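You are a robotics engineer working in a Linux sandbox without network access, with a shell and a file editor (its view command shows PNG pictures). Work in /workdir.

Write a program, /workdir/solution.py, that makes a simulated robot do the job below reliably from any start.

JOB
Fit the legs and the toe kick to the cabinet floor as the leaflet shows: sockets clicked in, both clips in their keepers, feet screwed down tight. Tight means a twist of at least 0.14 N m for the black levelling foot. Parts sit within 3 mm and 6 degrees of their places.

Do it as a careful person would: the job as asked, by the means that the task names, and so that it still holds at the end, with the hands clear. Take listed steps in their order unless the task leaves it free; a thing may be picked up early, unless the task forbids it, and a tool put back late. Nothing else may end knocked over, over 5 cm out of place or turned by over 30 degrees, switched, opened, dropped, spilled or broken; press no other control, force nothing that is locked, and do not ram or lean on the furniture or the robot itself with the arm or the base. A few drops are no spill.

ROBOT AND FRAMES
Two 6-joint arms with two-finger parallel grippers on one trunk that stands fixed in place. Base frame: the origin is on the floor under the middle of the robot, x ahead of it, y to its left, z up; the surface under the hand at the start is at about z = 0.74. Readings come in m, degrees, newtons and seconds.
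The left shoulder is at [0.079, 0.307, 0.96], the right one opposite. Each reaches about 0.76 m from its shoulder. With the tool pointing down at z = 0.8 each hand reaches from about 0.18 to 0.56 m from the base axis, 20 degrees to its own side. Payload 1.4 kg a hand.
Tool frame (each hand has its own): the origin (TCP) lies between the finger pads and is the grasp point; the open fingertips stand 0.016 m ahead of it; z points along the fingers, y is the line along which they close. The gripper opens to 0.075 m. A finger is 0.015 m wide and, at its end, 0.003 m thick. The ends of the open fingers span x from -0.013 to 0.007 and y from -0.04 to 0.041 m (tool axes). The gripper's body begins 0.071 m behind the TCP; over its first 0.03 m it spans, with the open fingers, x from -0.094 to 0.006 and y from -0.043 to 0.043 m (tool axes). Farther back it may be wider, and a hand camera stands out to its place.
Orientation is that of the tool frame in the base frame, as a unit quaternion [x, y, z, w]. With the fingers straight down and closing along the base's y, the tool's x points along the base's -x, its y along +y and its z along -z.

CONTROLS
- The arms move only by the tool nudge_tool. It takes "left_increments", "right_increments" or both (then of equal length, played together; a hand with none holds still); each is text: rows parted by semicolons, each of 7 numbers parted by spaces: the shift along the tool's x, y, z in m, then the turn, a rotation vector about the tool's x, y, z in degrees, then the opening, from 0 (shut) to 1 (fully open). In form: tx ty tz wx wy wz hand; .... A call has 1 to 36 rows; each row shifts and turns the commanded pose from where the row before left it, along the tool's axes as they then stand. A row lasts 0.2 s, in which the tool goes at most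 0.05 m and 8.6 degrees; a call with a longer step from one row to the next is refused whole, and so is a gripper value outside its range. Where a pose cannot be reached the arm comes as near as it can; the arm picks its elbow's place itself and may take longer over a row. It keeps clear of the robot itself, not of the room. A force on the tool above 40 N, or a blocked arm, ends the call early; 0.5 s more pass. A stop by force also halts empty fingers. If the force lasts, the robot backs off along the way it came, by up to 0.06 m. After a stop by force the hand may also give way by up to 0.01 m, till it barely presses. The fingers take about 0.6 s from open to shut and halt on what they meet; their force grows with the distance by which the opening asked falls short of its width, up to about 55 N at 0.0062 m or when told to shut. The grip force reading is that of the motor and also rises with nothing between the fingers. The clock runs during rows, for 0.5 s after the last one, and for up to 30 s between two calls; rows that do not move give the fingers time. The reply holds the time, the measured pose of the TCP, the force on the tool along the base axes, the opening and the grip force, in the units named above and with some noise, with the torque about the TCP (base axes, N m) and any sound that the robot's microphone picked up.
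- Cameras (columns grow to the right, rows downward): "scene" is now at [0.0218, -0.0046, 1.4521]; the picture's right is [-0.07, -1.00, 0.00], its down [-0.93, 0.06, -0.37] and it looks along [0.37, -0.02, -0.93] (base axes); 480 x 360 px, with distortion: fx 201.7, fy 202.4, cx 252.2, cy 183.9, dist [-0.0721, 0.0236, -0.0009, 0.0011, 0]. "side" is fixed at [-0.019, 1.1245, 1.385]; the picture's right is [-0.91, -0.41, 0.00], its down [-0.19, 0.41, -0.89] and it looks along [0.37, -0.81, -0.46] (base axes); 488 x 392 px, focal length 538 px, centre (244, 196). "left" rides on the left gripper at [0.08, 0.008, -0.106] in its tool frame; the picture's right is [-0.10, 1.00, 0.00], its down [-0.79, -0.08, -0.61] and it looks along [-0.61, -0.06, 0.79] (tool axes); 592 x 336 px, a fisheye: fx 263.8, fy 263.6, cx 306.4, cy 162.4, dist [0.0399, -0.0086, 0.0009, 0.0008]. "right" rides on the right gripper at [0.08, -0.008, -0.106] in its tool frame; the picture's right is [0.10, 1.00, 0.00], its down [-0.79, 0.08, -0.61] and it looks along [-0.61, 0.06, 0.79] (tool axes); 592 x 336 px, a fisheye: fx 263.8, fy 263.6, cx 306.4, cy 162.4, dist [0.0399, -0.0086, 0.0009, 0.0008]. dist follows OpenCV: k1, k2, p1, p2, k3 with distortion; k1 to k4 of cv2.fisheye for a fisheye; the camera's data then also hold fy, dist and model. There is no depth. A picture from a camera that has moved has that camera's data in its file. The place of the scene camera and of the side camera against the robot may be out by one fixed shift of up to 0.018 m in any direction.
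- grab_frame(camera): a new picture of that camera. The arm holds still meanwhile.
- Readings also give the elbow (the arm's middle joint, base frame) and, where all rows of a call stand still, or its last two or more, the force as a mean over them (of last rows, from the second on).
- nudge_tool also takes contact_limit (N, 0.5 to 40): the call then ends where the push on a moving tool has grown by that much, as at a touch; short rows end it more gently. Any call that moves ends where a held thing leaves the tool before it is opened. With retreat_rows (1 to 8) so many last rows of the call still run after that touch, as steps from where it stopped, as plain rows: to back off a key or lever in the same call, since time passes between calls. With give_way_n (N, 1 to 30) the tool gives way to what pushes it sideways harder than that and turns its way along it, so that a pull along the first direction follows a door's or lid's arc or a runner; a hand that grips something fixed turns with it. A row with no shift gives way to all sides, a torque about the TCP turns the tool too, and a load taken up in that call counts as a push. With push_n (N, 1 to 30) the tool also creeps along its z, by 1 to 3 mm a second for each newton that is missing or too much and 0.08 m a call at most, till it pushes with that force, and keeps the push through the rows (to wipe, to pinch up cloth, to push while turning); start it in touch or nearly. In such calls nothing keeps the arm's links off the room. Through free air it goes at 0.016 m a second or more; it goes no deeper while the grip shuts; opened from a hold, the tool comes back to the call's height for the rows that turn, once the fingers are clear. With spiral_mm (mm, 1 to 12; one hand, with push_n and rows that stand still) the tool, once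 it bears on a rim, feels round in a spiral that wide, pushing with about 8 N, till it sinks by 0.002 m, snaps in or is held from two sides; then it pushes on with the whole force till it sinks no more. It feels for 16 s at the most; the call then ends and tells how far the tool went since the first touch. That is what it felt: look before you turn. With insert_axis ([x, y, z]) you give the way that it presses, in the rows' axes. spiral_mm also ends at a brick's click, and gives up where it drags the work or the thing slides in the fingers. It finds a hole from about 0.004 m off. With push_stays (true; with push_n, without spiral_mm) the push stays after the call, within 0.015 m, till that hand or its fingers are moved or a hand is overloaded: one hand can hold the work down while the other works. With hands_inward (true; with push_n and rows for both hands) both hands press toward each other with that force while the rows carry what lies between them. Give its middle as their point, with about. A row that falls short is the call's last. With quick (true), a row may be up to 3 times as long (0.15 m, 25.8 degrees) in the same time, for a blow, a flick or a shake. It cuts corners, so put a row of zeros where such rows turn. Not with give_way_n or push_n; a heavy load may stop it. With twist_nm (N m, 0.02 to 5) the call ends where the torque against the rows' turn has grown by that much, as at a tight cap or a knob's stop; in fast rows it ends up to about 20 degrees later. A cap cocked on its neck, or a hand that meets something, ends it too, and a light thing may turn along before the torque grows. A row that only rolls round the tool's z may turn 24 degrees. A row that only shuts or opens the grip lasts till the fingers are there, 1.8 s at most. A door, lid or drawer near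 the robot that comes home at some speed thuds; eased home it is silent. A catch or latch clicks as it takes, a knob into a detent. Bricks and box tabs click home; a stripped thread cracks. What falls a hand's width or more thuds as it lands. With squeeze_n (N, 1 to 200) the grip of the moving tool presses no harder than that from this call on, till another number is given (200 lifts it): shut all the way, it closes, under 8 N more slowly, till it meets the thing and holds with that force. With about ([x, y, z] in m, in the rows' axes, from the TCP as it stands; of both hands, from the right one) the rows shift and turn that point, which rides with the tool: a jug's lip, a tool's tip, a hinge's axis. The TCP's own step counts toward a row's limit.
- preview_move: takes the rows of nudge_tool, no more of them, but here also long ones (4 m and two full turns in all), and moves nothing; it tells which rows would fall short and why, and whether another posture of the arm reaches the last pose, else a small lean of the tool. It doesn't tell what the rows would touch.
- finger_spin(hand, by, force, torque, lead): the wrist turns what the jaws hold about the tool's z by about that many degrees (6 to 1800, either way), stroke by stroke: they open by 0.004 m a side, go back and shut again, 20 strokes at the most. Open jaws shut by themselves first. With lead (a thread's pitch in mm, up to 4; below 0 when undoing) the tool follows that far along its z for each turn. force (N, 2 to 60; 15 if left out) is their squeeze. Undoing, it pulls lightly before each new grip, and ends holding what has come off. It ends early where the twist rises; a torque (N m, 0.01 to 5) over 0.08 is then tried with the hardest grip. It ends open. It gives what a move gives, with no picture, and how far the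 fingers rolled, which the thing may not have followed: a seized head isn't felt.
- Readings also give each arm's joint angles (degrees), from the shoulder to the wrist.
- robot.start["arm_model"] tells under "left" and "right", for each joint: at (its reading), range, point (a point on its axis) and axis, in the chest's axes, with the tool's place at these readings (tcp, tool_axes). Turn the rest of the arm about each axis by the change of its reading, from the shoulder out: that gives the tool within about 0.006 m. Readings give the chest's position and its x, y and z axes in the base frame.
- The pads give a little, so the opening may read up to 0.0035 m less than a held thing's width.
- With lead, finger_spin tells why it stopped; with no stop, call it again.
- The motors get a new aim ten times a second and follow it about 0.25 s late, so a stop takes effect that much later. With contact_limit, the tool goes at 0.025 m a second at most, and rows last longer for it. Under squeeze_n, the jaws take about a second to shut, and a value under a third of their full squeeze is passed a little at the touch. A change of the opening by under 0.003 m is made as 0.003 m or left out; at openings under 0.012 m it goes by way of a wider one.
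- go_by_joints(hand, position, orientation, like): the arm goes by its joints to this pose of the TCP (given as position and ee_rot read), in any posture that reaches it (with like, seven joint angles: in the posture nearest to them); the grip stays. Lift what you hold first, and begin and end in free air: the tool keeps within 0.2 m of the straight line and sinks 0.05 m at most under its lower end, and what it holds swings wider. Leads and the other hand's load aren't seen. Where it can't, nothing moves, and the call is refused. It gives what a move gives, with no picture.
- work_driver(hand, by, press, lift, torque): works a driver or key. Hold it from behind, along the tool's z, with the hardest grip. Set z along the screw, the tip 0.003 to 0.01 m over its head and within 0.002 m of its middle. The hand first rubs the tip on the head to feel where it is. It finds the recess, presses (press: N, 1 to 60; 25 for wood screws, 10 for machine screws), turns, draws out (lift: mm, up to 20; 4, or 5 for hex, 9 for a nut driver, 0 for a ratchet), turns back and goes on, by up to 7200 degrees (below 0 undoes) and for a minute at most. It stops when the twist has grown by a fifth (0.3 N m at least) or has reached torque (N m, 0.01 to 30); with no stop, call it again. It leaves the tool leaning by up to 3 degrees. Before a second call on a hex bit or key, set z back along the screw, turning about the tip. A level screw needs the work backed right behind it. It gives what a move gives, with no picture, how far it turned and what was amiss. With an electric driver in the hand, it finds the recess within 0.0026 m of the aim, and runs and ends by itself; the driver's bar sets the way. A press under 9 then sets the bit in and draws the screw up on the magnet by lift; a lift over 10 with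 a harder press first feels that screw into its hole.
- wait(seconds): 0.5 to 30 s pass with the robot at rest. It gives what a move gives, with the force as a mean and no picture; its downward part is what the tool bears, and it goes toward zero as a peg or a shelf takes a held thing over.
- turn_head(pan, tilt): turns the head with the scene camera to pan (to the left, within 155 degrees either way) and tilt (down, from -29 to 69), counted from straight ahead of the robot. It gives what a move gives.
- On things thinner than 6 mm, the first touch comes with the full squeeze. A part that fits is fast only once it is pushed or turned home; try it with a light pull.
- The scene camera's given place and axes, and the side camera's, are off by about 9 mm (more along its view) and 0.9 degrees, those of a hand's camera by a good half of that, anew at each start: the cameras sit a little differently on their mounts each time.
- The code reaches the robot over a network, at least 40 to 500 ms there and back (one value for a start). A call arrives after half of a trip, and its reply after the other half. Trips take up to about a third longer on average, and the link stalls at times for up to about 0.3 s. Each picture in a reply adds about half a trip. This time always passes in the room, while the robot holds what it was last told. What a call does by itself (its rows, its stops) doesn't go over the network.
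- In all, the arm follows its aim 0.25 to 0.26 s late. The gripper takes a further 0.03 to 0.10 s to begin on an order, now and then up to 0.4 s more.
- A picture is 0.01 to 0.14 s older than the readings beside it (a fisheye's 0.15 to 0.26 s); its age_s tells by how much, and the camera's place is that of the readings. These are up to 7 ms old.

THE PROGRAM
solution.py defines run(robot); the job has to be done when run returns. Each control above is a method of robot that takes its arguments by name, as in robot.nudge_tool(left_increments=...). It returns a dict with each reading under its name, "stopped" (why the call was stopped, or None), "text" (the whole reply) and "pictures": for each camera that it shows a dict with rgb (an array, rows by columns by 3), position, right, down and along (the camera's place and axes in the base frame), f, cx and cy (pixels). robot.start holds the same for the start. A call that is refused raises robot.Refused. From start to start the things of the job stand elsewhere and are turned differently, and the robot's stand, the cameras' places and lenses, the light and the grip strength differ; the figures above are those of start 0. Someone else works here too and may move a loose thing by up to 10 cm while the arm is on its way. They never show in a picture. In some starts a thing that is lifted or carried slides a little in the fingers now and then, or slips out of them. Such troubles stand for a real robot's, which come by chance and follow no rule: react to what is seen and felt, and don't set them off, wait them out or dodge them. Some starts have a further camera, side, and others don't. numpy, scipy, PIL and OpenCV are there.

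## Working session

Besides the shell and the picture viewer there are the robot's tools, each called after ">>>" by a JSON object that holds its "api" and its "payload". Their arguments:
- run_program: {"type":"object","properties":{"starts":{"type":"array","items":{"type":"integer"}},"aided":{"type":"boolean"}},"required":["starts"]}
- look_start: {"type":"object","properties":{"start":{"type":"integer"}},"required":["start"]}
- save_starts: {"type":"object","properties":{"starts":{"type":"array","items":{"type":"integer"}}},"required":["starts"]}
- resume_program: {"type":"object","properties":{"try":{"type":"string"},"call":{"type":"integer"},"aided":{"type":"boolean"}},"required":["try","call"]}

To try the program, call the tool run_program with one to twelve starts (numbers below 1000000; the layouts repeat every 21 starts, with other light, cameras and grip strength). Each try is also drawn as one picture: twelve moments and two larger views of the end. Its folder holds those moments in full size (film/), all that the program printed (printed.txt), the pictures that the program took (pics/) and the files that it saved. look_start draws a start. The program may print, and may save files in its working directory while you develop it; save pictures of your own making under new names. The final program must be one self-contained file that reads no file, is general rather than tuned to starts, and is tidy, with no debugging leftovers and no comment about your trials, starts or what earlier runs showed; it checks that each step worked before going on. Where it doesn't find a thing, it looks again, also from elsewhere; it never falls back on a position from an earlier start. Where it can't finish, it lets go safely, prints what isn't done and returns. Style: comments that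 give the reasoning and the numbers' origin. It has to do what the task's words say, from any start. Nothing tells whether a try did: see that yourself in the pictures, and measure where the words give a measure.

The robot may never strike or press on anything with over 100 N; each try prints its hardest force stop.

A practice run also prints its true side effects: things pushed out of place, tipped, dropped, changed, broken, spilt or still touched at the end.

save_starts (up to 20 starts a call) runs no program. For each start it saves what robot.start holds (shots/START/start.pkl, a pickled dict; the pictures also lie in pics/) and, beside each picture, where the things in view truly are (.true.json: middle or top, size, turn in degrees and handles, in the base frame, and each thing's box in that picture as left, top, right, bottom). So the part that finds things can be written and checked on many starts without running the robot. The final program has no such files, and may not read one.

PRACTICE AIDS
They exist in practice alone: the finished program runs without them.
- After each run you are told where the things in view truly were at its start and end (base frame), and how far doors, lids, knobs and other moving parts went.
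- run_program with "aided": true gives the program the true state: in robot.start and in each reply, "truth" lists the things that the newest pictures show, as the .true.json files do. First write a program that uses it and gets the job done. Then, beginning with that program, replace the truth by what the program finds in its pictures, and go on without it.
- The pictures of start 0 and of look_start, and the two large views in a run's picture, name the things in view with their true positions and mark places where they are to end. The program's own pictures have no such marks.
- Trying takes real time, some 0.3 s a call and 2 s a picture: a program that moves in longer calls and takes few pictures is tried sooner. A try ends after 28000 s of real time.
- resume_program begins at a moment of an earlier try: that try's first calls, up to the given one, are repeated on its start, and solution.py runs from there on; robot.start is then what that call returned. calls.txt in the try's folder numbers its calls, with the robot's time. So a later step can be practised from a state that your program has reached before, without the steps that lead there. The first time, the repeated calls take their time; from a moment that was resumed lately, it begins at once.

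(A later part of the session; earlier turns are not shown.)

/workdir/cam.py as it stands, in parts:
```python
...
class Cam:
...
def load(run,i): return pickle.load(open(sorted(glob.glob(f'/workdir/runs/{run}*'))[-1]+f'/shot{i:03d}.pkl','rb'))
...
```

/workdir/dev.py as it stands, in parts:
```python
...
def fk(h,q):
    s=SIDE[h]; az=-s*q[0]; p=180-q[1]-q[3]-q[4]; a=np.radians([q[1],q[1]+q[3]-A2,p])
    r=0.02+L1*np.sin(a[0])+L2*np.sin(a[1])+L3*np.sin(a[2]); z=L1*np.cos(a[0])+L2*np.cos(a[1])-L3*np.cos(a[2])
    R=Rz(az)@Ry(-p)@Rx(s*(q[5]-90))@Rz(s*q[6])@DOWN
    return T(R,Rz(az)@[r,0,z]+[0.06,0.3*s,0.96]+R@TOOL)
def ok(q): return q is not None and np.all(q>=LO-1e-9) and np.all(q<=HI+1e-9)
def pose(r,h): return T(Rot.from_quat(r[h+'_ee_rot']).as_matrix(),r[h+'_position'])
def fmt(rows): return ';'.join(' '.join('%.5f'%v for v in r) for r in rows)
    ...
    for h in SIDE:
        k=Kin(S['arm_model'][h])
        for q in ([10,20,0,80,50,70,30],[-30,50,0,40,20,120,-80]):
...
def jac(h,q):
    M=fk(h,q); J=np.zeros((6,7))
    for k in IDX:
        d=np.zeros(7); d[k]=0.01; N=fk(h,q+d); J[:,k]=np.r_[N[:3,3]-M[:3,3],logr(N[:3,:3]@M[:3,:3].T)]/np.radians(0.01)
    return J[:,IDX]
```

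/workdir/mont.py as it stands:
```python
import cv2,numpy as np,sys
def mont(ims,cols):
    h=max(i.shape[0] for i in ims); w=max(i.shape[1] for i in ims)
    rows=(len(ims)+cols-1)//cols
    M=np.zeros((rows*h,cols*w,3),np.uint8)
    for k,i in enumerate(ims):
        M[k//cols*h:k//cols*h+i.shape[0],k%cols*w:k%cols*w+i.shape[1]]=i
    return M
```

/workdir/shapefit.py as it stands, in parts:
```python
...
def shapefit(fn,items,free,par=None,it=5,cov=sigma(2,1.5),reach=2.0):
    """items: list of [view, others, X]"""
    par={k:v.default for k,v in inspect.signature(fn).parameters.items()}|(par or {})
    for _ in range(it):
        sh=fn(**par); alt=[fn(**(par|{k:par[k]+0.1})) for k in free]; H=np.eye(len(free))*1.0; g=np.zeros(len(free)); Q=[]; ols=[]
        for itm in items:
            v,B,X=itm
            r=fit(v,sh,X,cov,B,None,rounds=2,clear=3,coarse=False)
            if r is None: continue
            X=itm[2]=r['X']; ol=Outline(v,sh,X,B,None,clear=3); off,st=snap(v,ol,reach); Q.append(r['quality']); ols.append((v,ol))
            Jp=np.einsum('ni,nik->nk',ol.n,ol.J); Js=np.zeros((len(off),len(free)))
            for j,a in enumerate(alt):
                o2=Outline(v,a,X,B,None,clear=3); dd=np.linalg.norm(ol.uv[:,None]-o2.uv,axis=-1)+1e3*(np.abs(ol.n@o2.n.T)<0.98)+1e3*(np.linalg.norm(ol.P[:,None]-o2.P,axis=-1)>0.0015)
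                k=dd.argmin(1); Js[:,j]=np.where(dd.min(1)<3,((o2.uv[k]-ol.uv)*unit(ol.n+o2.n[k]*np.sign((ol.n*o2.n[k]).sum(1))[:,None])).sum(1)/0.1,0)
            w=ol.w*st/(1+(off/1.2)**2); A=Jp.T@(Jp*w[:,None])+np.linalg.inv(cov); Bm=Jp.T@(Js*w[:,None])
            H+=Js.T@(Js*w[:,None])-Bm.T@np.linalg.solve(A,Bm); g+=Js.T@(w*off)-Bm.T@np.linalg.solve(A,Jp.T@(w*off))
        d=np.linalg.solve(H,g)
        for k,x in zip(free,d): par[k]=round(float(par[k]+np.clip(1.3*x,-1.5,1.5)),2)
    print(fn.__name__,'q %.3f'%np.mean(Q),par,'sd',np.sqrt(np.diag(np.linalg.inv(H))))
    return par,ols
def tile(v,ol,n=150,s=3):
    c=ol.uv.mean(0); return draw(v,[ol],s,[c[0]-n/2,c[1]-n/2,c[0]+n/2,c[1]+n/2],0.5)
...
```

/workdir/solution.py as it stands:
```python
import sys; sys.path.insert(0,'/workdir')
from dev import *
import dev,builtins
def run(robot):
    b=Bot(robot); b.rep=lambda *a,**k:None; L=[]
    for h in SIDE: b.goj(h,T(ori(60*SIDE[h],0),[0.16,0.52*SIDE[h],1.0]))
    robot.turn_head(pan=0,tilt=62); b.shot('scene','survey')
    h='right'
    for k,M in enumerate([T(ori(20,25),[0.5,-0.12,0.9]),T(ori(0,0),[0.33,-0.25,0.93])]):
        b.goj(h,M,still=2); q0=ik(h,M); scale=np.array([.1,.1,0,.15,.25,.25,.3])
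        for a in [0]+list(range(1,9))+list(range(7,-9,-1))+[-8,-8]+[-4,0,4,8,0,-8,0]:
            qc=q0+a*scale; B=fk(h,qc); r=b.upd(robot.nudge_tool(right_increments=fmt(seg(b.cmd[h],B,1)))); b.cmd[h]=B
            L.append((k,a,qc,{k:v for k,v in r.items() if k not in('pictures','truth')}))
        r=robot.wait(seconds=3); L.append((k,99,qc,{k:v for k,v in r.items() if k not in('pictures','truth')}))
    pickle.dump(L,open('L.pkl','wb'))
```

View /workdir/tmp/a.png

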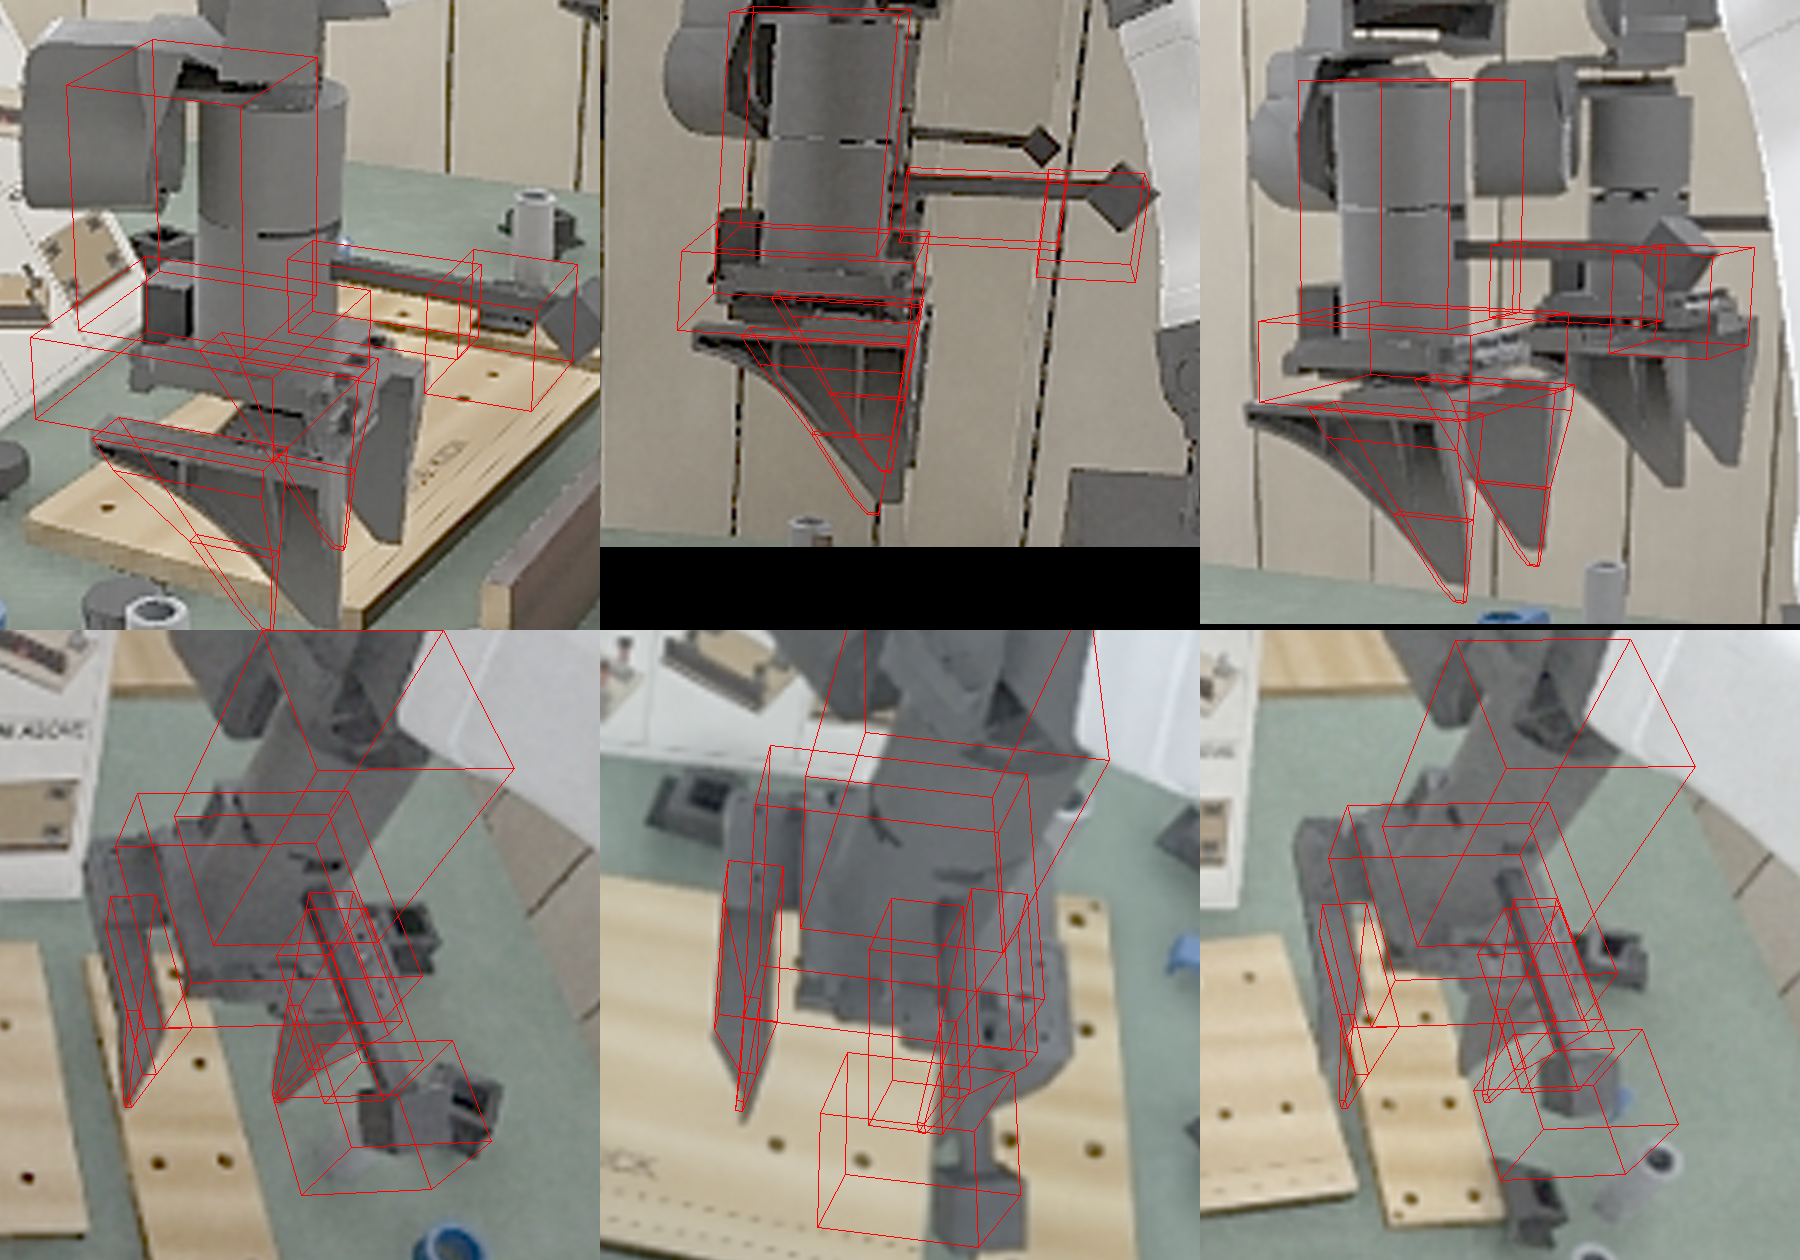

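```bash
mkdir -p /workdir/src && cd /workdir/src && cat > p1_geometry.py <<'E'
"""Fit sockets, legs, toe kick, clips and feet to a cabinet floor panel.

The joints are soft and their readings are off by degrees, while the fits leave a millimetre or
two. So every pose that matters is measured in a hand camera, by laying the outline of a solid
model on the picture: the part before it is taken, the part in the fingers, and its seat. The
panel, whose holes make a good target, calibrates arms and cameras as the work goes on.

Lengths are in metres, angles in degrees (twists: radians), poses are 4 x 4 matrices.
"""
import itertools

import cv2
import numpy as np
from scipy.spatial import ConvexHull
from scipy.spatial.transform import Rotation

cv2.setNumThreads(1)

TABLE = 0.74
UP = np.array([0.0, 0.0, 1.0])


class Trouble(Exception):
    """A step went wrong; the message says what was seen or felt."""


# ---------------------------------------------------------------------------------- geometry

def mm(*values):
    return np.array(values, float) / 1000


def norm(v):
    return np.linalg.norm(v, axis=-1)


def unit(v):
    return v / (norm(v)[..., None] + 1e-12)


def shift(p):
    p = np.asarray(p, float)
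    M = np.tile(np.eye(4), p.shape[:-1] + (1, 1))
    M[..., :3, 3] = p
    return M


def rot(axis, degrees):
    """Turn about the x, y or z axis (0, 1, 2); an array of angles gives a stack."""
    a = np.radians(degrees)
    i, j = (axis + 1) % 3, (axis + 2) % 3
    M = np.tile(np.eye(4), np.shape(a) + (1, 1))
    M[..., i, i] = M[..., j, j] = np.cos(a)
    M[..., j, i] = np.sin(a)
    M[..., i, j] = -np.sin(a)
    return M


def inverse(M):
    N = np.array(M)
    N[..., :3, :3] = np.swapaxes(M[..., :3, :3], -1, -2)
    N[..., :3, 3] = -(N[..., :3, :3] @ M[..., :3, 3:])[..., 0]
    return N


def carry(M, points):
    """Points of frame M in M's parent frame; a stack of poses gives a stack of clouds."""
    moved = np.asarray(points) @ np.swapaxes(M[..., :3, :3], -1, -2)
    return moved + (M[:3, 3] if M.ndim == 2 else M[..., None, :3, 3])


def twist(d):
    """The pose of a small motion: three shifts, then a rotation vector."""
    M = shift(d[:3])
    M[:3, :3] = cv2.Rodrigues(np.array(d[3:], float))[0]
    return M


def untwist(M):
    return np.r_[M[:3, 3], Rotation.from_matrix(M[:3, :3]).as_rotvec()]


def gap(A, B):
    """Distance and angle between two poses."""
    d = untwist(inverse(A) @ B)
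    return norm(d[:3]), np.degrees(norm(d[3:]))


def between(A, B, count):
    """Poses on the straight way from A to B, without A."""
    d = untwist(inverse(A) @ B)
    return [A @ twist(d * k / count) for k in range(1, count + 1)]


def spread(millimetres, degrees):
    """Covariance of a twist from its standard deviations."""
    return np.diag(np.r_[np.broadcast_to(millimetres, 3) / 1000,
                         np.radians(np.broadcast_to(degrees, 3))] ** 2)


def spread_in(cov, X):
    """The covariance of a frame's twist, as that of a body fixed at X in this frame."""
    N = inverse(X)
    A = np.kron(np.eye(2), N[:3, :3])
    A[:3, 3:] = np.cross(N[:3, 3], N[:3, :3].T).T
    return A @ cov @ A.T


def upright(X):
    """The level frame at X's origin that has the base's axes, seen from X."""
    return inverse(X) @ shift(X[:3, 3])


def tilt(X):
    return np.degrees(np.arccos(np.clip(X[..., 2, 2], -1, 1)))


# -------------------------------------------------------------------------------- kinematics
# Link lengths and ranges are those of robot.start["arm_model"]. The six joints that move are
# counted alike for both arms: azimuth, shoulder, elbow, wrist pitch, wrist yaw and roll.

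SIDES = {"left": 1, "right": -1}
UPPER_ARM, FOREARM, WRIST_LINK = 0.264, np.hypot(0.245, 0.06), 0.074
ELBOW_KINK = np.degrees(np.arctan2(0.06, 0.245))
WRIST_TO_TCP = np.array([0.044, 0.0, 0.1663])
JOINT_LOW = np.array([-148, -88, ELBOW_KINK, -88, -88, -118])
JOINT_HIGH = np.array([148, 118, 175, 88, 88, 118])
DOWN = rot(1, 180)


def shoulder(side):
    return np.array([0.06, 0.3 * side, 0.96])


def hand_pose(point, heading, pitch):
    """Tool at a point, fingers down and then swung up by pitch toward the heading."""
    return shift(point) @ rot(2, heading) @ rot(1, -np.asarray(pitch)) @ DOWN


def arm_chain(side, q):
    """Elbow, wrist pitch axis, wrist centre and tool pose for joint angles q."""
    q = np.asarray(q, float)
    pitch = 180 - q[..., 1:4].sum(-1)
    a = np.radians(np.stack([q[..., 1], q[..., 1] + q[..., 2] - ELBOW_KINK, 180 - pitch], -1))
    links = np.array([UPPER_ARM, FOREARM, WRIST_LINK])
    out, up = 0.02 + np.cumsum(links * np.sin(a), -1), np.cumsum(links * np.cos(a), -1)
    azimuth = np.radians(q[..., :1])
    points = shoulder(side) + np.stack([out * np.cos(azimuth), out * np.sin(azimuth), up], -1)
    tool = (shift(points[..., 2, :]) @ rot(2, q[..., 0]) @ rot(1, -pitch) @ rot(0, q[..., 4])
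            @ rot(2, q[..., 5]) @ DOWN @ shift(WRIST_TO_TCP))
    return points, tool


def tool_at(side, q):
    return arm_chain(side, q)[1]


def joints_for(side, M):
    """Elbow-up joint angles for tool poses; the elbow reads under its range when out of reach."""
    R = M[..., :3, :3]
    w = M[..., :3, 3] - R @ WRIST_TO_TCP - shoulder(side)
    azimuth = np.arctan2(w[..., 1], w[..., 0])
    c, s = np.cos(azimuth)[..., None], np.sin(azimuth)[..., None]
    ahead, across = c * R[..., 0, :] + s * R[..., 1, :], c * R[..., 1, :] - s * R[..., 0, :]
    pitch = np.arctan2(ahead[..., 2], -R[..., 2, 2])
    out = norm(w[..., :2]) - 0.02 - WRIST_LINK * np.sin(pitch)
    up = w[..., 2] + WRIST_LINK * np.cos(pitch)
    cosine = (out ** 2 + up ** 2 - UPPER_ARM ** 2 - FOREARM ** 2) / (2 * UPPER_ARM * FOREARM)
    bend = np.arccos(np.clip(cosine, -1, 1))
    lift = np.arctan2(out, up) - np.arctan2(FOREARM * np.sin(bend),
                                            UPPER_ARM + FOREARM * np.cos(bend))
    elbow = bend + np.radians(ELBOW_KINK) - np.maximum(cosine - 1, 0)
    return np.degrees(np.stack([azimuth, lift, elbow, np.pi - pitch - lift - elbow,
                                np.arcsin(np.clip(across[..., 2], -1, 1)),
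                                np.arctan2(-across[..., 0], across[..., 1])], -1))


def joint_room(q):
    """Degrees to the nearest end of a range. The last degrees of the elbow add no reach,
    so they count less."""
    room = np.minimum(q - JOINT_LOW, JOINT_HIGH - q)
    return (room * [1, 1, 0.4, 1, 1, 1]).min(-1)


def jacobian(side, q, point):
    """Shift of a point of the tool and turn of the tool (base axes) for a radian of each joint."""
    M = tool_at(side, q)
    moved = tool_at(side, q + np.degrees(1e-5) * np.eye(6))
    turned = moved[:, :3, :3] @ M[:3, :3].T
    return np.vstack([(carry(moved, [point])[:, 0] - carry(M, point)).T,
                      turned[:, 2, 1], turned[:, 0, 2], turned[:, 1, 0]]) / 1e-5
E
cat > p2_shapes.py <<'E'


# ------------------------------------------------------------------------------------ solids
# Each solid can be hit by rays and can list the edges that it shows to an eye.

MAT, WOOD, BLACK, GREY, BLUE, BROWN, WHITE, FINGER = range(8)


def line(a, b, step):
    count = max(1, int(norm(b - a) / step))
    return a + np.outer((np.arange(count) + 0.5) / count, b - a), np.tile(unit(b - a), (count, 1))


def circle(centre, radius, step, u=np.eye(3)[0], v=np.eye(3)[1]):
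    a = np.linspace(0, 2 * np.pi, max(12, int(2 * np.pi * radius / step)), endpoint=False)[:, None]
    return centre + radius * (np.cos(a) * u + np.sin(a) * v), np.cos(a) * v - np.sin(a) * u


class Convex:
    def __init__(self, corners, stuff):
        hull = ConvexHull(corners)
        faces = hull.equations
        self.stuff = stuff
        self.planes = faces[np.unique(faces.round(5) + 0.0, axis=0, return_index=True)[1]]
        self.lines = [corners[np.intersect1d(hull.simplices[i], hull.simplices[j])]
                      for i in range(len(faces)) for j in hull.neighbors[i]
                      if i < j and faces[i, :3] @ faces[j, :3] < 0.97]
        # Points along the edges too, as the fisheye bends long ones.
        self.points = np.vstack([corners] + [line(a, b, 0.03)[0] for a, b in self.lines])

    def hit(self, eye, rays):
        slope = rays @ self.planes[:, :3].T
        slope[np.abs(slope) < 1e-9] = 1e-9
        t = -(self.planes[:, :3] @ eye + self.planes[:, 3]) / slope
        entries = np.where(slope < 0, t, -np.inf)
        entry = entries.max(1)
        struck = (entry > 0) & (entry < np.where(slope > 0, t, np.inf).min(1))
        return np.where(struck, entry, np.inf), self.planes[entries.argmax(1), :3]

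    def edges(self, eye, step):
        return [line(a, b, step) for a, b in self.lines]


def box(x, y, z, stuff):
    """A box between pairs of bounds in mm."""
    return Convex(mm(*itertools.product(x, y, z)), stuff)


class Tube:
    """An upright cylinder, perhaps with a bore (mm)."""

    def __init__(self, xy, radius, z, stuff, bore=0):
        self.centre, self.z, self.stuff = mm(*xy, 0), mm(*z), stuff
        self.radius, self.bore = mm(radius, bore)
        self.points = np.vstack([circle(self.centre + h * UP, self.radius, 0.007)[0]
                                 for h in self.z])

    def hit(self, eye, rays):
        eye = eye - self.centre
        t = (self.z[int(eye[2] > self.z[1])] - eye[2]) / (rays[:, 2] + 1e-12)
        off = norm(eye[:2] + t[:, None] * rays[:, :2])
        t = np.where((t > 0) & (off <= self.radius) & (off >= self.bore), t, np.inf)
        normal = np.tile(np.sign(eye[2] - self.z[1]) * UP, (len(rays), 1))
        a, b = (rays[:, :2] ** 2).sum(1) + 1e-12, rays[:, :2] @ eye[:2]
        for radius, side in ((self.radius, -1), (self.bore, 1))[:1 + (self.bore > 0)]:
            square = b * b - a * (eye[:2] @ eye[:2] - radius ** 2)
            wall = (side * np.sqrt(np.maximum(square, 0)) - b) / a
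            p = eye + wall[:, None] * rays
            m = (square > 0) & (wall > 0) & (wall < t) & (p[:, 2] >= self.z[0]) \
                & (p[:, 2] <= self.z[1])
            t[m], normal[m] = wall[m], -side * p[m] * [1, 1, 0] / radius
        return t, normal

    def edges(self, eye, step):
        ends = self.centre + np.outer(self.z, UP)
        if self.z[1] - self.z[0] < 0.001:
            return [circle(ends[1], self.radius, step)]
        found = [circle(end, self.radius, step) for end in ends]
        if self.bore:
            found += [circle(end, self.bore, step) for end in ends]
        v = (eye - self.centre)[:2]
        if norm(v) > self.radius:
            for a in np.arctan2(v[1], v[0]) + np.array([1, -1]) * np.arccos(self.radius / norm(v)):
                found.append(line(*(ends + self.radius * np.array([np.cos(a), np.sin(a), 0])), step))
        return found


class Ball:
    def __init__(self, centre, radius, stuff):
        self.centre, self.radius, self.stuff = mm(*centre), radius / 1000, stuff
        self.points = self.centre + self.radius * np.vstack([np.eye(3), -np.eye(3)])

    def hit(self, eye, rays):
        eye = eye - self.centre
        b = rays @ eye
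        square = b * b - eye @ eye + self.radius ** 2
        t = -b - np.sqrt(np.maximum(square, 0))
        return np.where((square > 0) & (t > 0), t, np.inf), (eye + t[:, None] * rays) / self.radius

    def edges(self, eye, step):
        w = unit(eye - self.centre)
        u = unit(np.cross(w, [0.01, 0.02, 1]))
        return [circle(self.centre, self.radius, step, u, np.cross(w, u))]


class Shape:
    """Solids that belong together. Looks gives how far each colour class speaks for it."""

    def __init__(self, solids, looks):
        self.solids = solids
        self.looks = np.array([looks.get(k, 0) for k in range(FINGER)], np.float32)
        self.points = np.vstack([s.points for s in solids])
        self.middle = (self.points.min(0) + self.points.max(0)) / 2
        self.radius = norm(self.points - self.middle).max()


def cast(bodies, rays):
    """Distance, stuff, body number and normal of what rays from the origin meet first."""
    depth, normal = np.full(len(rays), 9.0), -rays
    stuff, who = np.full(len(rays), MAT), np.full(len(rays), -1)
    for i, (shape, X) in enumerate(bodies):
        c = carry(X, shape.middle)
        near = np.flatnonzero(c @ c - np.maximum(rays @ c, 0) ** 2 < shape.radius ** 2
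                              if c @ c > shape.radius ** 2 else np.ones(len(rays)))
        if len(near):
            eye, local = inverse(X)[:3, 3], rays[near] @ X[:3, :3]
            for solid in shape.solids:
                t, n = solid.hit(eye, local)
                m = t < depth[near]
                j = near[m]
                depth[j], stuff[j], who[j], normal[j] = t[m], solid.stuff, i, n[m] @ X[:3, :3].T
    return depth, stuff, who, normal


# ------------------------------------------------------------------------------------- parts
# Sizes in mm, measured in close pictures. Origins: the panel's top, the underside of the
# socket's plate, and the lower end of leg, foot, clip and board, each as it is when fitted.

PANEL_THICKNESS = 0.018
SOCKET_PLACES = [(x, y) for y in (80, -45) for x in (-130, 130)]
DARK = {BLACK: 1, BROWN: 0.7, GREY: 0.6}

# The long edge on the toe kick's side has a dark band.
PANEL = Shape([box((-190, 190), (-119.5, 120), (-18, 0), WOOD),
               box((-190, 190), (-120, -119.5), (-18, -0.05), BLACK)]
              + [Tube((x + peg, y), 4.5, (-0.5, 0.05), BLACK)
                 for x, y in SOCKET_PLACES for peg in (-24, 24)], {WOOD: 1})
SOCKET = Shape([box((-35, 35), (-22, 22), (0, 4.5), BLACK)]
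               + [box(*sides[::order], (4.5, 22), BLACK) for order in (1, -1)
                  for sides in (((-21.2, 21.2), (13.2, 21.2)), ((-21.2, 21.2), (-21.2, -13.2)))]
               + [Tube((x, 0), 4, (-7, 0), BLACK) for x in (-24, 24)]
               + [Ball((x, 0, -7), 4, BLACK) for x in (-24, 24)], DARK)
LEG = Shape([box((-11, 11), (-11, 11), (0, 16), GREY), Tube((0, 0), 16, (16, 77.5), GREY, 10.4)],
            {GREY: 1, BLACK: 0.6, WHITE: 0.3})
FOOT = Shape([Tube((0, 0), 9.3, (0, 14.6), BLACK), Tube((0, 0), 24.2, (14.6, 31), BLACK)], DARK)
CLIP = Shape([Tube((0, 0), 21, (0, 20), BLUE, 16.8), box((-10, 10), (-43, -18), (15, 20), BLUE),
              box((-10, 10), (-43, -39), (0, 15), BLUE)], {BLUE: 1})
# Brown front and top, bare back with a U-shaped keeper behind each front leg.
BOARD = Shape([box((-190, 190), (-7.5, 8), (0, 84.5), WOOD),
               box((-190, 190), (-8, -7.5), (0, 85), BROWN),
               box((-190, 190), (-8, 8), (84.5, 85), BROWN)]
              + [box(np.add(x, span), y, (18, 32), BLACK) for x in (-130, 130)
                 for span, y in (((-15, 15), (17, 20)), ((-15, -12), (8, 20)), ((12, 15), (8, 20)))],
              {BROWN: 1, BLACK: 0.8, WOOD: 1})

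# A finger is a wedge: (z, back x, front x, thickness) of its sections, in the tool frame.
FINGER_SECTIONS = [(16.5, 2, 4, 3.4), (12.5, -9.5, 4.4, 3.8), (-13, -26, 7, 6.5),
                   (-45, -47, 10.3, 16), (-57, -62, 11.5, 20), (-66, -92, 12, 21)]


def finger(side, sections):
    rings = [[(x, side * y, z) for x in (back, front) for y in (0, thick)]
             for z, back, front, thick in sections]
    return [Convex(mm(*itertools.chain(*rings[k:k + 3])), FINGER)
            for k in range(0, len(rings) - 1, 2)]


HAND_LOOKS = {BLACK: 1, GREY: 1, BROWN: 0.7}
FINGERS = {side: Shape(finger(side, FINGER_SECTIONS[:5]), HAND_LOOKS) for side in (1, -1)}
# Wider than the real housing: what lies near its outline is left out of all fits.
HOUSING = Shape([box((-94, 14), (-68, 68), (-130, -53), FINGER)], HAND_LOOKS)


def finger_pair(width):
    """Both fingers as one shape, to find the camera's place on its mount."""
    return Shape([Convex(s.points + [0, side * width / 2, 0], FINGER)
                  for side in FINGERS for s in FINGERS[side].solids], HAND_LOOKS)
E
cat > p3_vision.py <<'E'


# ---------------------------------------------------------------------------------- pictures
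# A tone is log brightness, log red/green and log blue/green. Counted from the tone of the
# green mat it hardly changes with light or camera. Middle and width of each class, measured:

TONES = np.array([[0, 0, 0], [0.45, 0.29, -0.18], [-0.85, 0.115, 0.135], [0, 0.11, 0.14],
                  [-0.4, -0.33, 0.52], [-0.5, 0.24, 0.11], [0.9, 0.13, 0.12], [-0.5, 0.115, 0.135]])
TONE_WIDTHS = np.array([[0.5, 0.05, 0.05], [0.5, 0.06, 0.08], [0.4, 0.05, 0.05], [0.35, 0.05, 0.05],
                        [0.7, 0.14, 0.13], [0.45, 0.05, 0.05], [0.3, 0.05, 0.06]])
# Colour differences are small but steady, so they weigh more in an edge than brightness.
TONE_WEIGHT = np.array([1, 2.5, 2], np.float32)


def lookup(image, uv):
    """The image's values at an array of points."""
    flat = uv.reshape(-1, 2).astype(np.float32)
    rows = np.vstack([flat, np.zeros((-len(flat) % 512, 2), np.float32)]).reshape(-1, 512, 2)
    values = cv2.remap(image, rows, None, cv2.INTER_LINEAR, borderMode=cv2.BORDER_REPLICATE)
    return values.reshape((-1,) + image.shape[2:])[:len(flat)].reshape(uv.shape[:-1] + image.shape[2:])


class View:
    """A picture with its lens. Given is the camera's pose as told, pose as calibrated."""

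    def __init__(self, picture, mat=None):
        self.rgb = picture["rgb"].astype(np.float32)
        self.size = np.array(self.rgb.shape[1::-1])
        self.focal = np.array([picture["f"], picture.get("fy", picture["f"])])
        self.centre = np.array([picture["cx"], picture["cy"]])
        self.fisheye = picture.get("model") == "fisheye"
        self.dist = np.array(picture.get("dist", np.zeros(5)), float)
        u, _, vt = np.linalg.svd(np.c_[picture["right"], picture["down"], picture["along"]])
        self.given = shift(picture["position"])
        self.given[:3, :3] = u @ vt
        self.pose = self.given

        logs = np.log(cv2.GaussianBlur(self.rgb, (0, 0), 0.6) + 8)
        tone = np.stack([logs.mean(-1), logs[..., 0] - logs[..., 1], logs[..., 2] - logs[..., 1]], -1)
        self.tone = tone * TONE_WEIGHT
        tone[..., 1:] = cv2.GaussianBlur(tone[..., 1:], (0, 0), 0.7)
        red, blue = tone[::3, ::3, 1], tone[::3, ::3, 2]
        green = (red + blue < -0.14) & (np.abs(red - blue) < 0.22)
        # Close to the panel too little of the mat shows; then the camera's last value serves.
        self.mat = np.median(tone[::3, ::3][green], 0) if mat is None or green.mean() > 0.06 else mat
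        tone -= self.mat
        odds = np.stack([-((tone - t.astype(np.float32)) ** 2) @ (0.5 / w ** 2).astype(np.float32)
                         for t, w in zip(TONES, TONE_WIDTHS)])
        odds = np.exp(np.maximum(odds - odds.max(0), -30))
        self.classes = odds / odds.sum(0)
        self.cache = {}

    def likeness(self, shape):
        return np.tensordot(shape.looks, self.classes, 1)

    def layers(self, shape, blur):
        """Tone, and likeness to the shape's colour as a fourth layer."""
        key = (shape.looks.tobytes(), blur)
        if key not in self.cache:
            self.cache[key] = (cv2.GaussianBlur(self.layers(shape, 0), (0, 0), blur) if blur
                               else np.dstack([self.tone, self.likeness(shape)]))
        return self.cache[key]

    def pixels(self, points):
        """Where points of the camera's frame show."""
        k, xy = self.dist, points[..., :2]
        if self.fisheye:
            r = norm(xy) + 1e-12
            a = np.arctan2(r, points[..., 2])
            flat = xy * (a * np.polyval([*k[3::-1], 1], np.minimum(a * a, 2)) / r)[..., None]
        else:
            xy = xy / np.maximum(points[..., 2:], 0.05)
            r2 = np.minimum((xy ** 2).sum(-1, keepdims=True), 2.5)
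            flat = xy * (np.polyval([k[4], k[1], k[0], 1], r2) + 2 * xy @ k[[3, 2], None]) \
                + r2 * k[[3, 2]]
        return flat * self.focal + self.centre

    def rays(self, uv):
        """Unit rays through pixels, in the camera's frame."""
        wanted = (uv - self.centre) / self.focal
        flat = wanted
        for _ in range(6):
            r = norm(flat)[..., None] + 1e-12
            ray = np.concatenate([flat * np.sin(r) / r, np.cos(r)] if self.fisheye
                                 else [flat, np.ones_like(r)], -1)
            flat = flat + wanted - (self.pixels(ray) - self.centre) / self.focal
        return unit(ray)

    def show(self, points):
        """Where points of the base frame show."""
        return self.pixels(carry(inverse(self.pose), points))

    def on_level(self, uv, z):
        """Where the rays through pixels meet a level plane."""
        rays = self.rays(uv) @ self.pose[:3, :3].T
        return self.pose[:3, 3] + rays * (z - self.pose[2, 3]) / np.minimum(rays[..., 2:], -0.02)

    def inside(self, uv, margin=4):
        within = np.all((uv > margin) & (uv < self.size - 1 - margin), -1)
        # The fisheye's picture circle ends about 290 px from its centre.
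        return within & (norm(uv - self.centre) < 289 - margin) if self.fisheye else within

    def silhouette(self, shape, X, corner=(0, 0), size=None):
        """Mask of a shape at X (camera frame), in the whole picture or a window of it."""
        mask = np.zeros(tuple(self.size if size is None else size)[::-1], np.uint8)
        for solid in shape.solids:
            points = carry(X, solid.points)
            uv = self.pixels(points[points[:, 2] > 0]) - corner
            if len(uv) > 2:
                cv2.fillConvexPoly(mask, cv2.convexHull(np.round(uv * 8).astype(np.int32)), 1, shift=3)
        return mask


class Outline:
    """Points on the edges that a shape at X (camera frame) shows among other bodies."""

    def __init__(self, view, shape, X, others, clear):
        R, eye = X[:3, :3], inverse(X)[:3, 3]
        step = max(2 * norm(carry(X, shape.middle)) / view.focal[0], shape.radius / 70)
        runs = [run for solid in shape.solids for run in solid.edges(eye, step)]
        local, tangent = (np.vstack(part) for part in zip(*runs))
        points = carry(X, local)
        uv = view.pixels(points)
        m = view.inside(uv) & (points[:, 2] > 0.02)
        local, tangent, points, uv = local[m], tangent[m], points[m], uv[m]
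        along = (view.pixels(points + 1e-4 * tangent @ R.T) - uv) / 1e-4
        weight = np.minimum(norm(along) * step / 2, 2)
        along = unit(along)
        across = along[:, ::-1] * [1, -1]

        # A ray just to either side tells whether the edge is seen, and what meets there.
        rays = view.rays(np.vstack([uv + across / 4, uv - across / 4]))
        depth, stuff, who, normal = (a.reshape((2, len(uv)) + a.shape[1:])
                                     for a in cast([(shape, X), *others], rays))
        distance = norm(points)
        pixel = distance / view.focal[0]
        same = stuff[0] == stuff[1]
        seen = (depth.min(0) > distance - 4 * pixel) \
            & ((who == 0) & (np.abs(depth - distance) < 6 * pixel)).any(0) \
            & ~(same & ((normal[0] * normal[1]).sum(-1) > 0.9) & (np.ptp(depth, axis=0) < 0.004))
        # What stands in front is not known exactly, so keep some pixels clear of it.
        k = np.flatnonzero(seen)
        around = np.vstack([uv[k] + clear * v[k] for v in (across, -across, along, -along)])
        seen[k] = cast(others, view.rays(around))[0].reshape(4, -1).min(0) > distance[k] - 0.004

        # Against the unknown background the shape's own colour has to end; between two known
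        # stuffs the tone has to step their way; at a crease any step will do, but counts less.
        contrast = (TONES[stuff[0]] - TONES[stuff[1]]) * TONE_WEIGHT
        self.inward = ((who[1] < 0).astype(float) - (who[0] < 0))[seen]
        self.signed = (norm(contrast) > 0.55)[seen] & (self.inward == 0)
        self.contrast = unit(contrast)[seen]
        self.weight = weight[seen] * np.where(self.signed | (self.inward != 0), 1, 0.4)
        self.uv, self.across, self.local = uv[seen], across[seen], local[seen]
        # How each point moves in the picture with a twist of the shape.
        slide = np.stack([view.pixels(points[seen] + 1e-5 * axis) - self.uv for axis in R.T], -1) / 1e-5
        self.motion = np.concatenate([slide, np.cross(self.local[:, None], slide)], -1)
        self.normal_motion = np.einsum("ni,nik->nk", self.across, self.motion)

    def evidence(self, steps, some=slice(None)):
        """How well steps of the four layers, across the edge, suit the points."""
        size = norm(steps[..., :3])
        signed = 1.5 * (steps[..., :3] * self.contrast[some]).sum(-1) - 0.5 * size
        inward = self.inward[some]
        return np.where(inward != 0, size * np.clip(3 * steps[..., 3] * inward, 0, 1),
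                        np.where(self.signed[some], np.maximum(signed, 0), size))

    def snap(self, view, shape, reach):
        """Offset to the best edge within reach of each point, and its strength from 0 to 1."""
        at = np.arange(-reach - 1, reach + 1.01, 0.25)
        uv = self.uv + at[:, None, None] * self.across
        along = self.across[:, ::-1] * [1, -1]

        def steps(image):
            profile = sum(lookup(image, uv + k * along) for k in (-1, 0, 1)) / 3
            return profile[8:] - profile[:-8]

        at, e = at[4:-4, None], self.evidence(steps(view.layers(shape, 0)))
        peak = np.zeros(e.shape, bool)
        peak[1:-1] = (e[1:-1] >= e[:-2]) & (e[1:-1] > e[2:])
        value = peak * e / (e + 0.15) * np.exp(-0.5 * (at / reach) ** 2)
        best = value.argmax(0), np.arange(len(self.uv))
        # The logarithm pulls an edge to its dark side, so the place comes from plain values.
        plain = steps(view.rgb)
        plain = (plain * unit(plain[best])).sum(-1) * (np.abs(at - at[best[0], 0]) < 1.01)
        top = np.maximum(plain - 0.7 * plain.max(0), 0) + 1e-9
        return (top * at).sum(0) / top.sum(0), (value[best] > 0) * e[best] ** 2 / (e[best] ** 2 + 0.012)


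class Fit:
    """The pose X (camera frame) near a guess at which a shape's outline suits the picture.

    Quality is the share of the outline that lies on edges, support that share's length in
    points, info the inverse covariance that the picture alone gives.
    """

    def __init__(self, view, shape, guess, cov, others=(), clear=2, seed=0):
        self.view, self.shape, self.guess, self.others, self.clear = view, shape, guess, others, clear
        values, vectors = np.linalg.eigh(cov)
        # The search runs in z, which is counted in standard deviations of the guess.
        self.scale = vectors * np.sqrt(np.maximum(values, 0))
        self.quality = self.support = self.score = 0
        self.info = np.zeros((6, 6))
        if self.move(np.zeros(6)) and self.search(np.random.default_rng(seed)):
            self.refine()

    def move(self, z):
        self.z, self.X = z, self.guess @ twist(self.scale @ z)
        self.outline = Outline(self.view, self.shape, self.X, self.others, self.clear)
        return len(self.outline.uv) >= 10

    def search(self, rng):
        """Random search, coarse to fine, on ever less blurred pictures."""
        o = self.outline
        moves = o.normal_motion @ self.scale
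        values, axes = np.linalg.eigh(moves.T @ (moves * o.weight[:, None]) / o.weight.sum())
        pixels = np.sqrt(np.maximum(values, 1e-9))
        reach, count = 1.3 * pixels[-1], 800
        while reach > 1:
            o = self.outline
            blur = float(np.clip(np.round(reach / 2) / 2, 1, 4))
            image = self.view.layers(self.shape, blur)
            some = slice(None, None, 1 + len(o.uv) // 150)
            motion, side = (o.motion[some] @ self.scale).reshape(-1, 6).T, blur * o.across[some]

            def value(dz):
                uv = o.uv[some] + (dz @ motion).reshape(len(dz), -1, 2)
                e = o.evidence(lookup(image, uv + side) - lookup(image, uv - side), some)
                return (e / (e + 0.25)) @ o.weight[some] / o.weight[some].sum() \
                    - 0.004 * ((self.z + dz) ** 2).sum(1)

            width = np.minimum(1.2, reach / pixels) * (pixels > blur / 2)
            tries = np.vstack([np.zeros(6), rng.normal(size=(count, 6)) * width @ axes.T])
            for narrow in (1, 0.5):
                best = tries[np.argsort(-value(tries))[:6]]
                near = rng.normal(size=(180, 6)) * np.minimum(width, narrow * blur / pixels) @ axes.T
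                tries = np.vstack([best, np.repeat(best, 30, 0) + near])
            if not self.move(self.z + tries[value(tries).argmax()]):
                return False
            reach, count = reach / 3, 250
        return True

    def refine(self):
        """Robust least squares on the distances to the nearest edges."""
        for reach in (2.5, 1.75, 1.75):
            o = self.outline
            offset, strength = o.snap(self.view, self.shape, reach)
            moves, dz = o.normal_motion @ self.scale, np.zeros(6)
            for width in (1.5, 1, 0.7, 0.7):
                w = 1.5 * o.weight * strength / (1 + ((offset - moves @ dz) / width) ** 2) ** 2
                dz = np.linalg.solve(moves.T @ (moves * w[:, None]) + np.eye(6),
                                     moves.T @ (w * offset) - self.z)
            if reach < 2 and np.abs(moves @ dz).max() < 0.4:
                self.z = self.z + dz
                self.X = self.guess @ twist(self.scale @ self.z)
                break
            if not self.move(self.z + dz):
                return
        self.support = o.weight @ (strength * np.exp(-0.5 * ((offset - moves @ dz) / 0.8) ** 2))
        self.quality = self.support / o.weight.sum()
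        self.score = self.quality - 0.003 * self.z @ self.z
        self.info = o.normal_motion.T @ (o.normal_motion * w[:, None])

    def colours(self):
        """Of the pixels that the shape should cover: the share that has its colours, and
        their number."""
        view, shape = self.view, self.shape
        uv = np.argwhere(view.silhouette(shape, self.X))[:, ::-1]
        uv = uv[view.inside(uv)]
        stride = 1 + len(uv) // 600
        uv = uv[::stride]
        _, stuff, who, _ = cast([(shape, self.X), *self.others], view.rays(uv.astype(float)))
        uv, stuff = uv[who == 0], stuff[who == 0]
        classes = view.classes[:, uv[:, 1], uv[:, 0]]
        # Only where the shape has several stuffs does it matter which lies where.
        wood = stuff == WOOD
        right = np.where(wood, classes[WOOD] + 0.4 * classes[BROWN],
                         shape.looks @ classes - shape.looks[WOOD] * classes[WOOD])
        return (right.mean() if len(uv) else 0), len(uv) * stride


def best_fit(view, shape, guess, cov, others=(), clear=2, enough=0.62):
    """A fit that is repeated with other random draws unless it is plainly good."""
    fits = []
    while len(fits) < 3 and not (fits and max(f.score for f in fits) > enough):
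        fits.append(Fit(view, shape, guess, cov, others, clear, seed=len(fits)))
    return max(fits, key=lambda f: f.score)
E
cd /workdir && cat > build.py <<'E'
import glob,sys
src=''.join(open(f).read() for f in sorted(glob.glob('/workdir/src/p*.py')))
open('/workdir/core.py','w').write(src)
if len(sys.argv)>1:
    open('/workdir/solution.py','w').write(src if sys.argv[1]=='final' else src+'\n\n'+open('/workdir/hooks.py').read()+'\n'+(open(sys.argv[1]).read() if sys.argv[1]!='dev' else ''))
E
python3 build.py && cat > u1.py <<'E'
from core import *
import dev,time,pickle
from cam import load
for q in([10,20,0,80,50,70,30],[-30,50,0,40,20,120,-80]):
    for h,s in SIDES.items():
        M=dev.fk(h,np.array(q,float)); j=joints_for(s,M); print(j.round(2),np.abs(tool_at(s,j)-M).max())
print(np.abs(jacobian(-1,j,[0,0,0])-dev.jac('right',np.array(q,float))*[1,1,1,1,-1,-1]).max())
d=load('006_start3',16); t=time.time(); v=View(d['pic']); print(time.time()-t,v.mat)
import cam
for p in(d['pic'],load('008_start2',0)['pic']):
    v=View(p); c=cam.Cam(p); uv=np.array([[30.,60],[400,300],[200,100]]); print(np.abs(v.rays(uv)-c.ray(uv)).max())
PAL=np.array([[0,140,0],[60,170,230],[0,0,0],[150,150,150],[255,80,0],[60,40,130],[255,255,255]],np.float32)
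from mont import mont
ims=[]
for r,i in(('006_start3',16),('006_start3',21),('006_start3',3),('007_start0',5),('007_start14',30),('008_start2',0),('008_start14',0),('007_start0',0),('004_start0',13)):
    v=View(load(r,i)['pic']); im=np.tensordot(v.classes,PAL,(0,0)).astype('uint8'); ims.append(im[::-1,::-1] if v.fisheye else im)
cv2.imwrite('tmp/a.png',mont(ims,3))
E
OMP_NUM_THREADS=1 python3 u1.py
```

```text
[-10.  20.  80.  50. -20.  30.] 2.498001805406602e-16
[ 10.  20.  80.  50.  20. -30.] 2.498001805406602e-16
[ 30.  50.  40.  20.  30. -80.] 1.1102230246251565e-16
[-30.  50.  40.  20. -30.  80.] 1.1102230246251565e-16
4.482332721889026e-05
0.037877559661865234 [ 4.3895 -0.1163 -0.1183]
4.4571057811193526e-07
1.4177852514229983e-07
```

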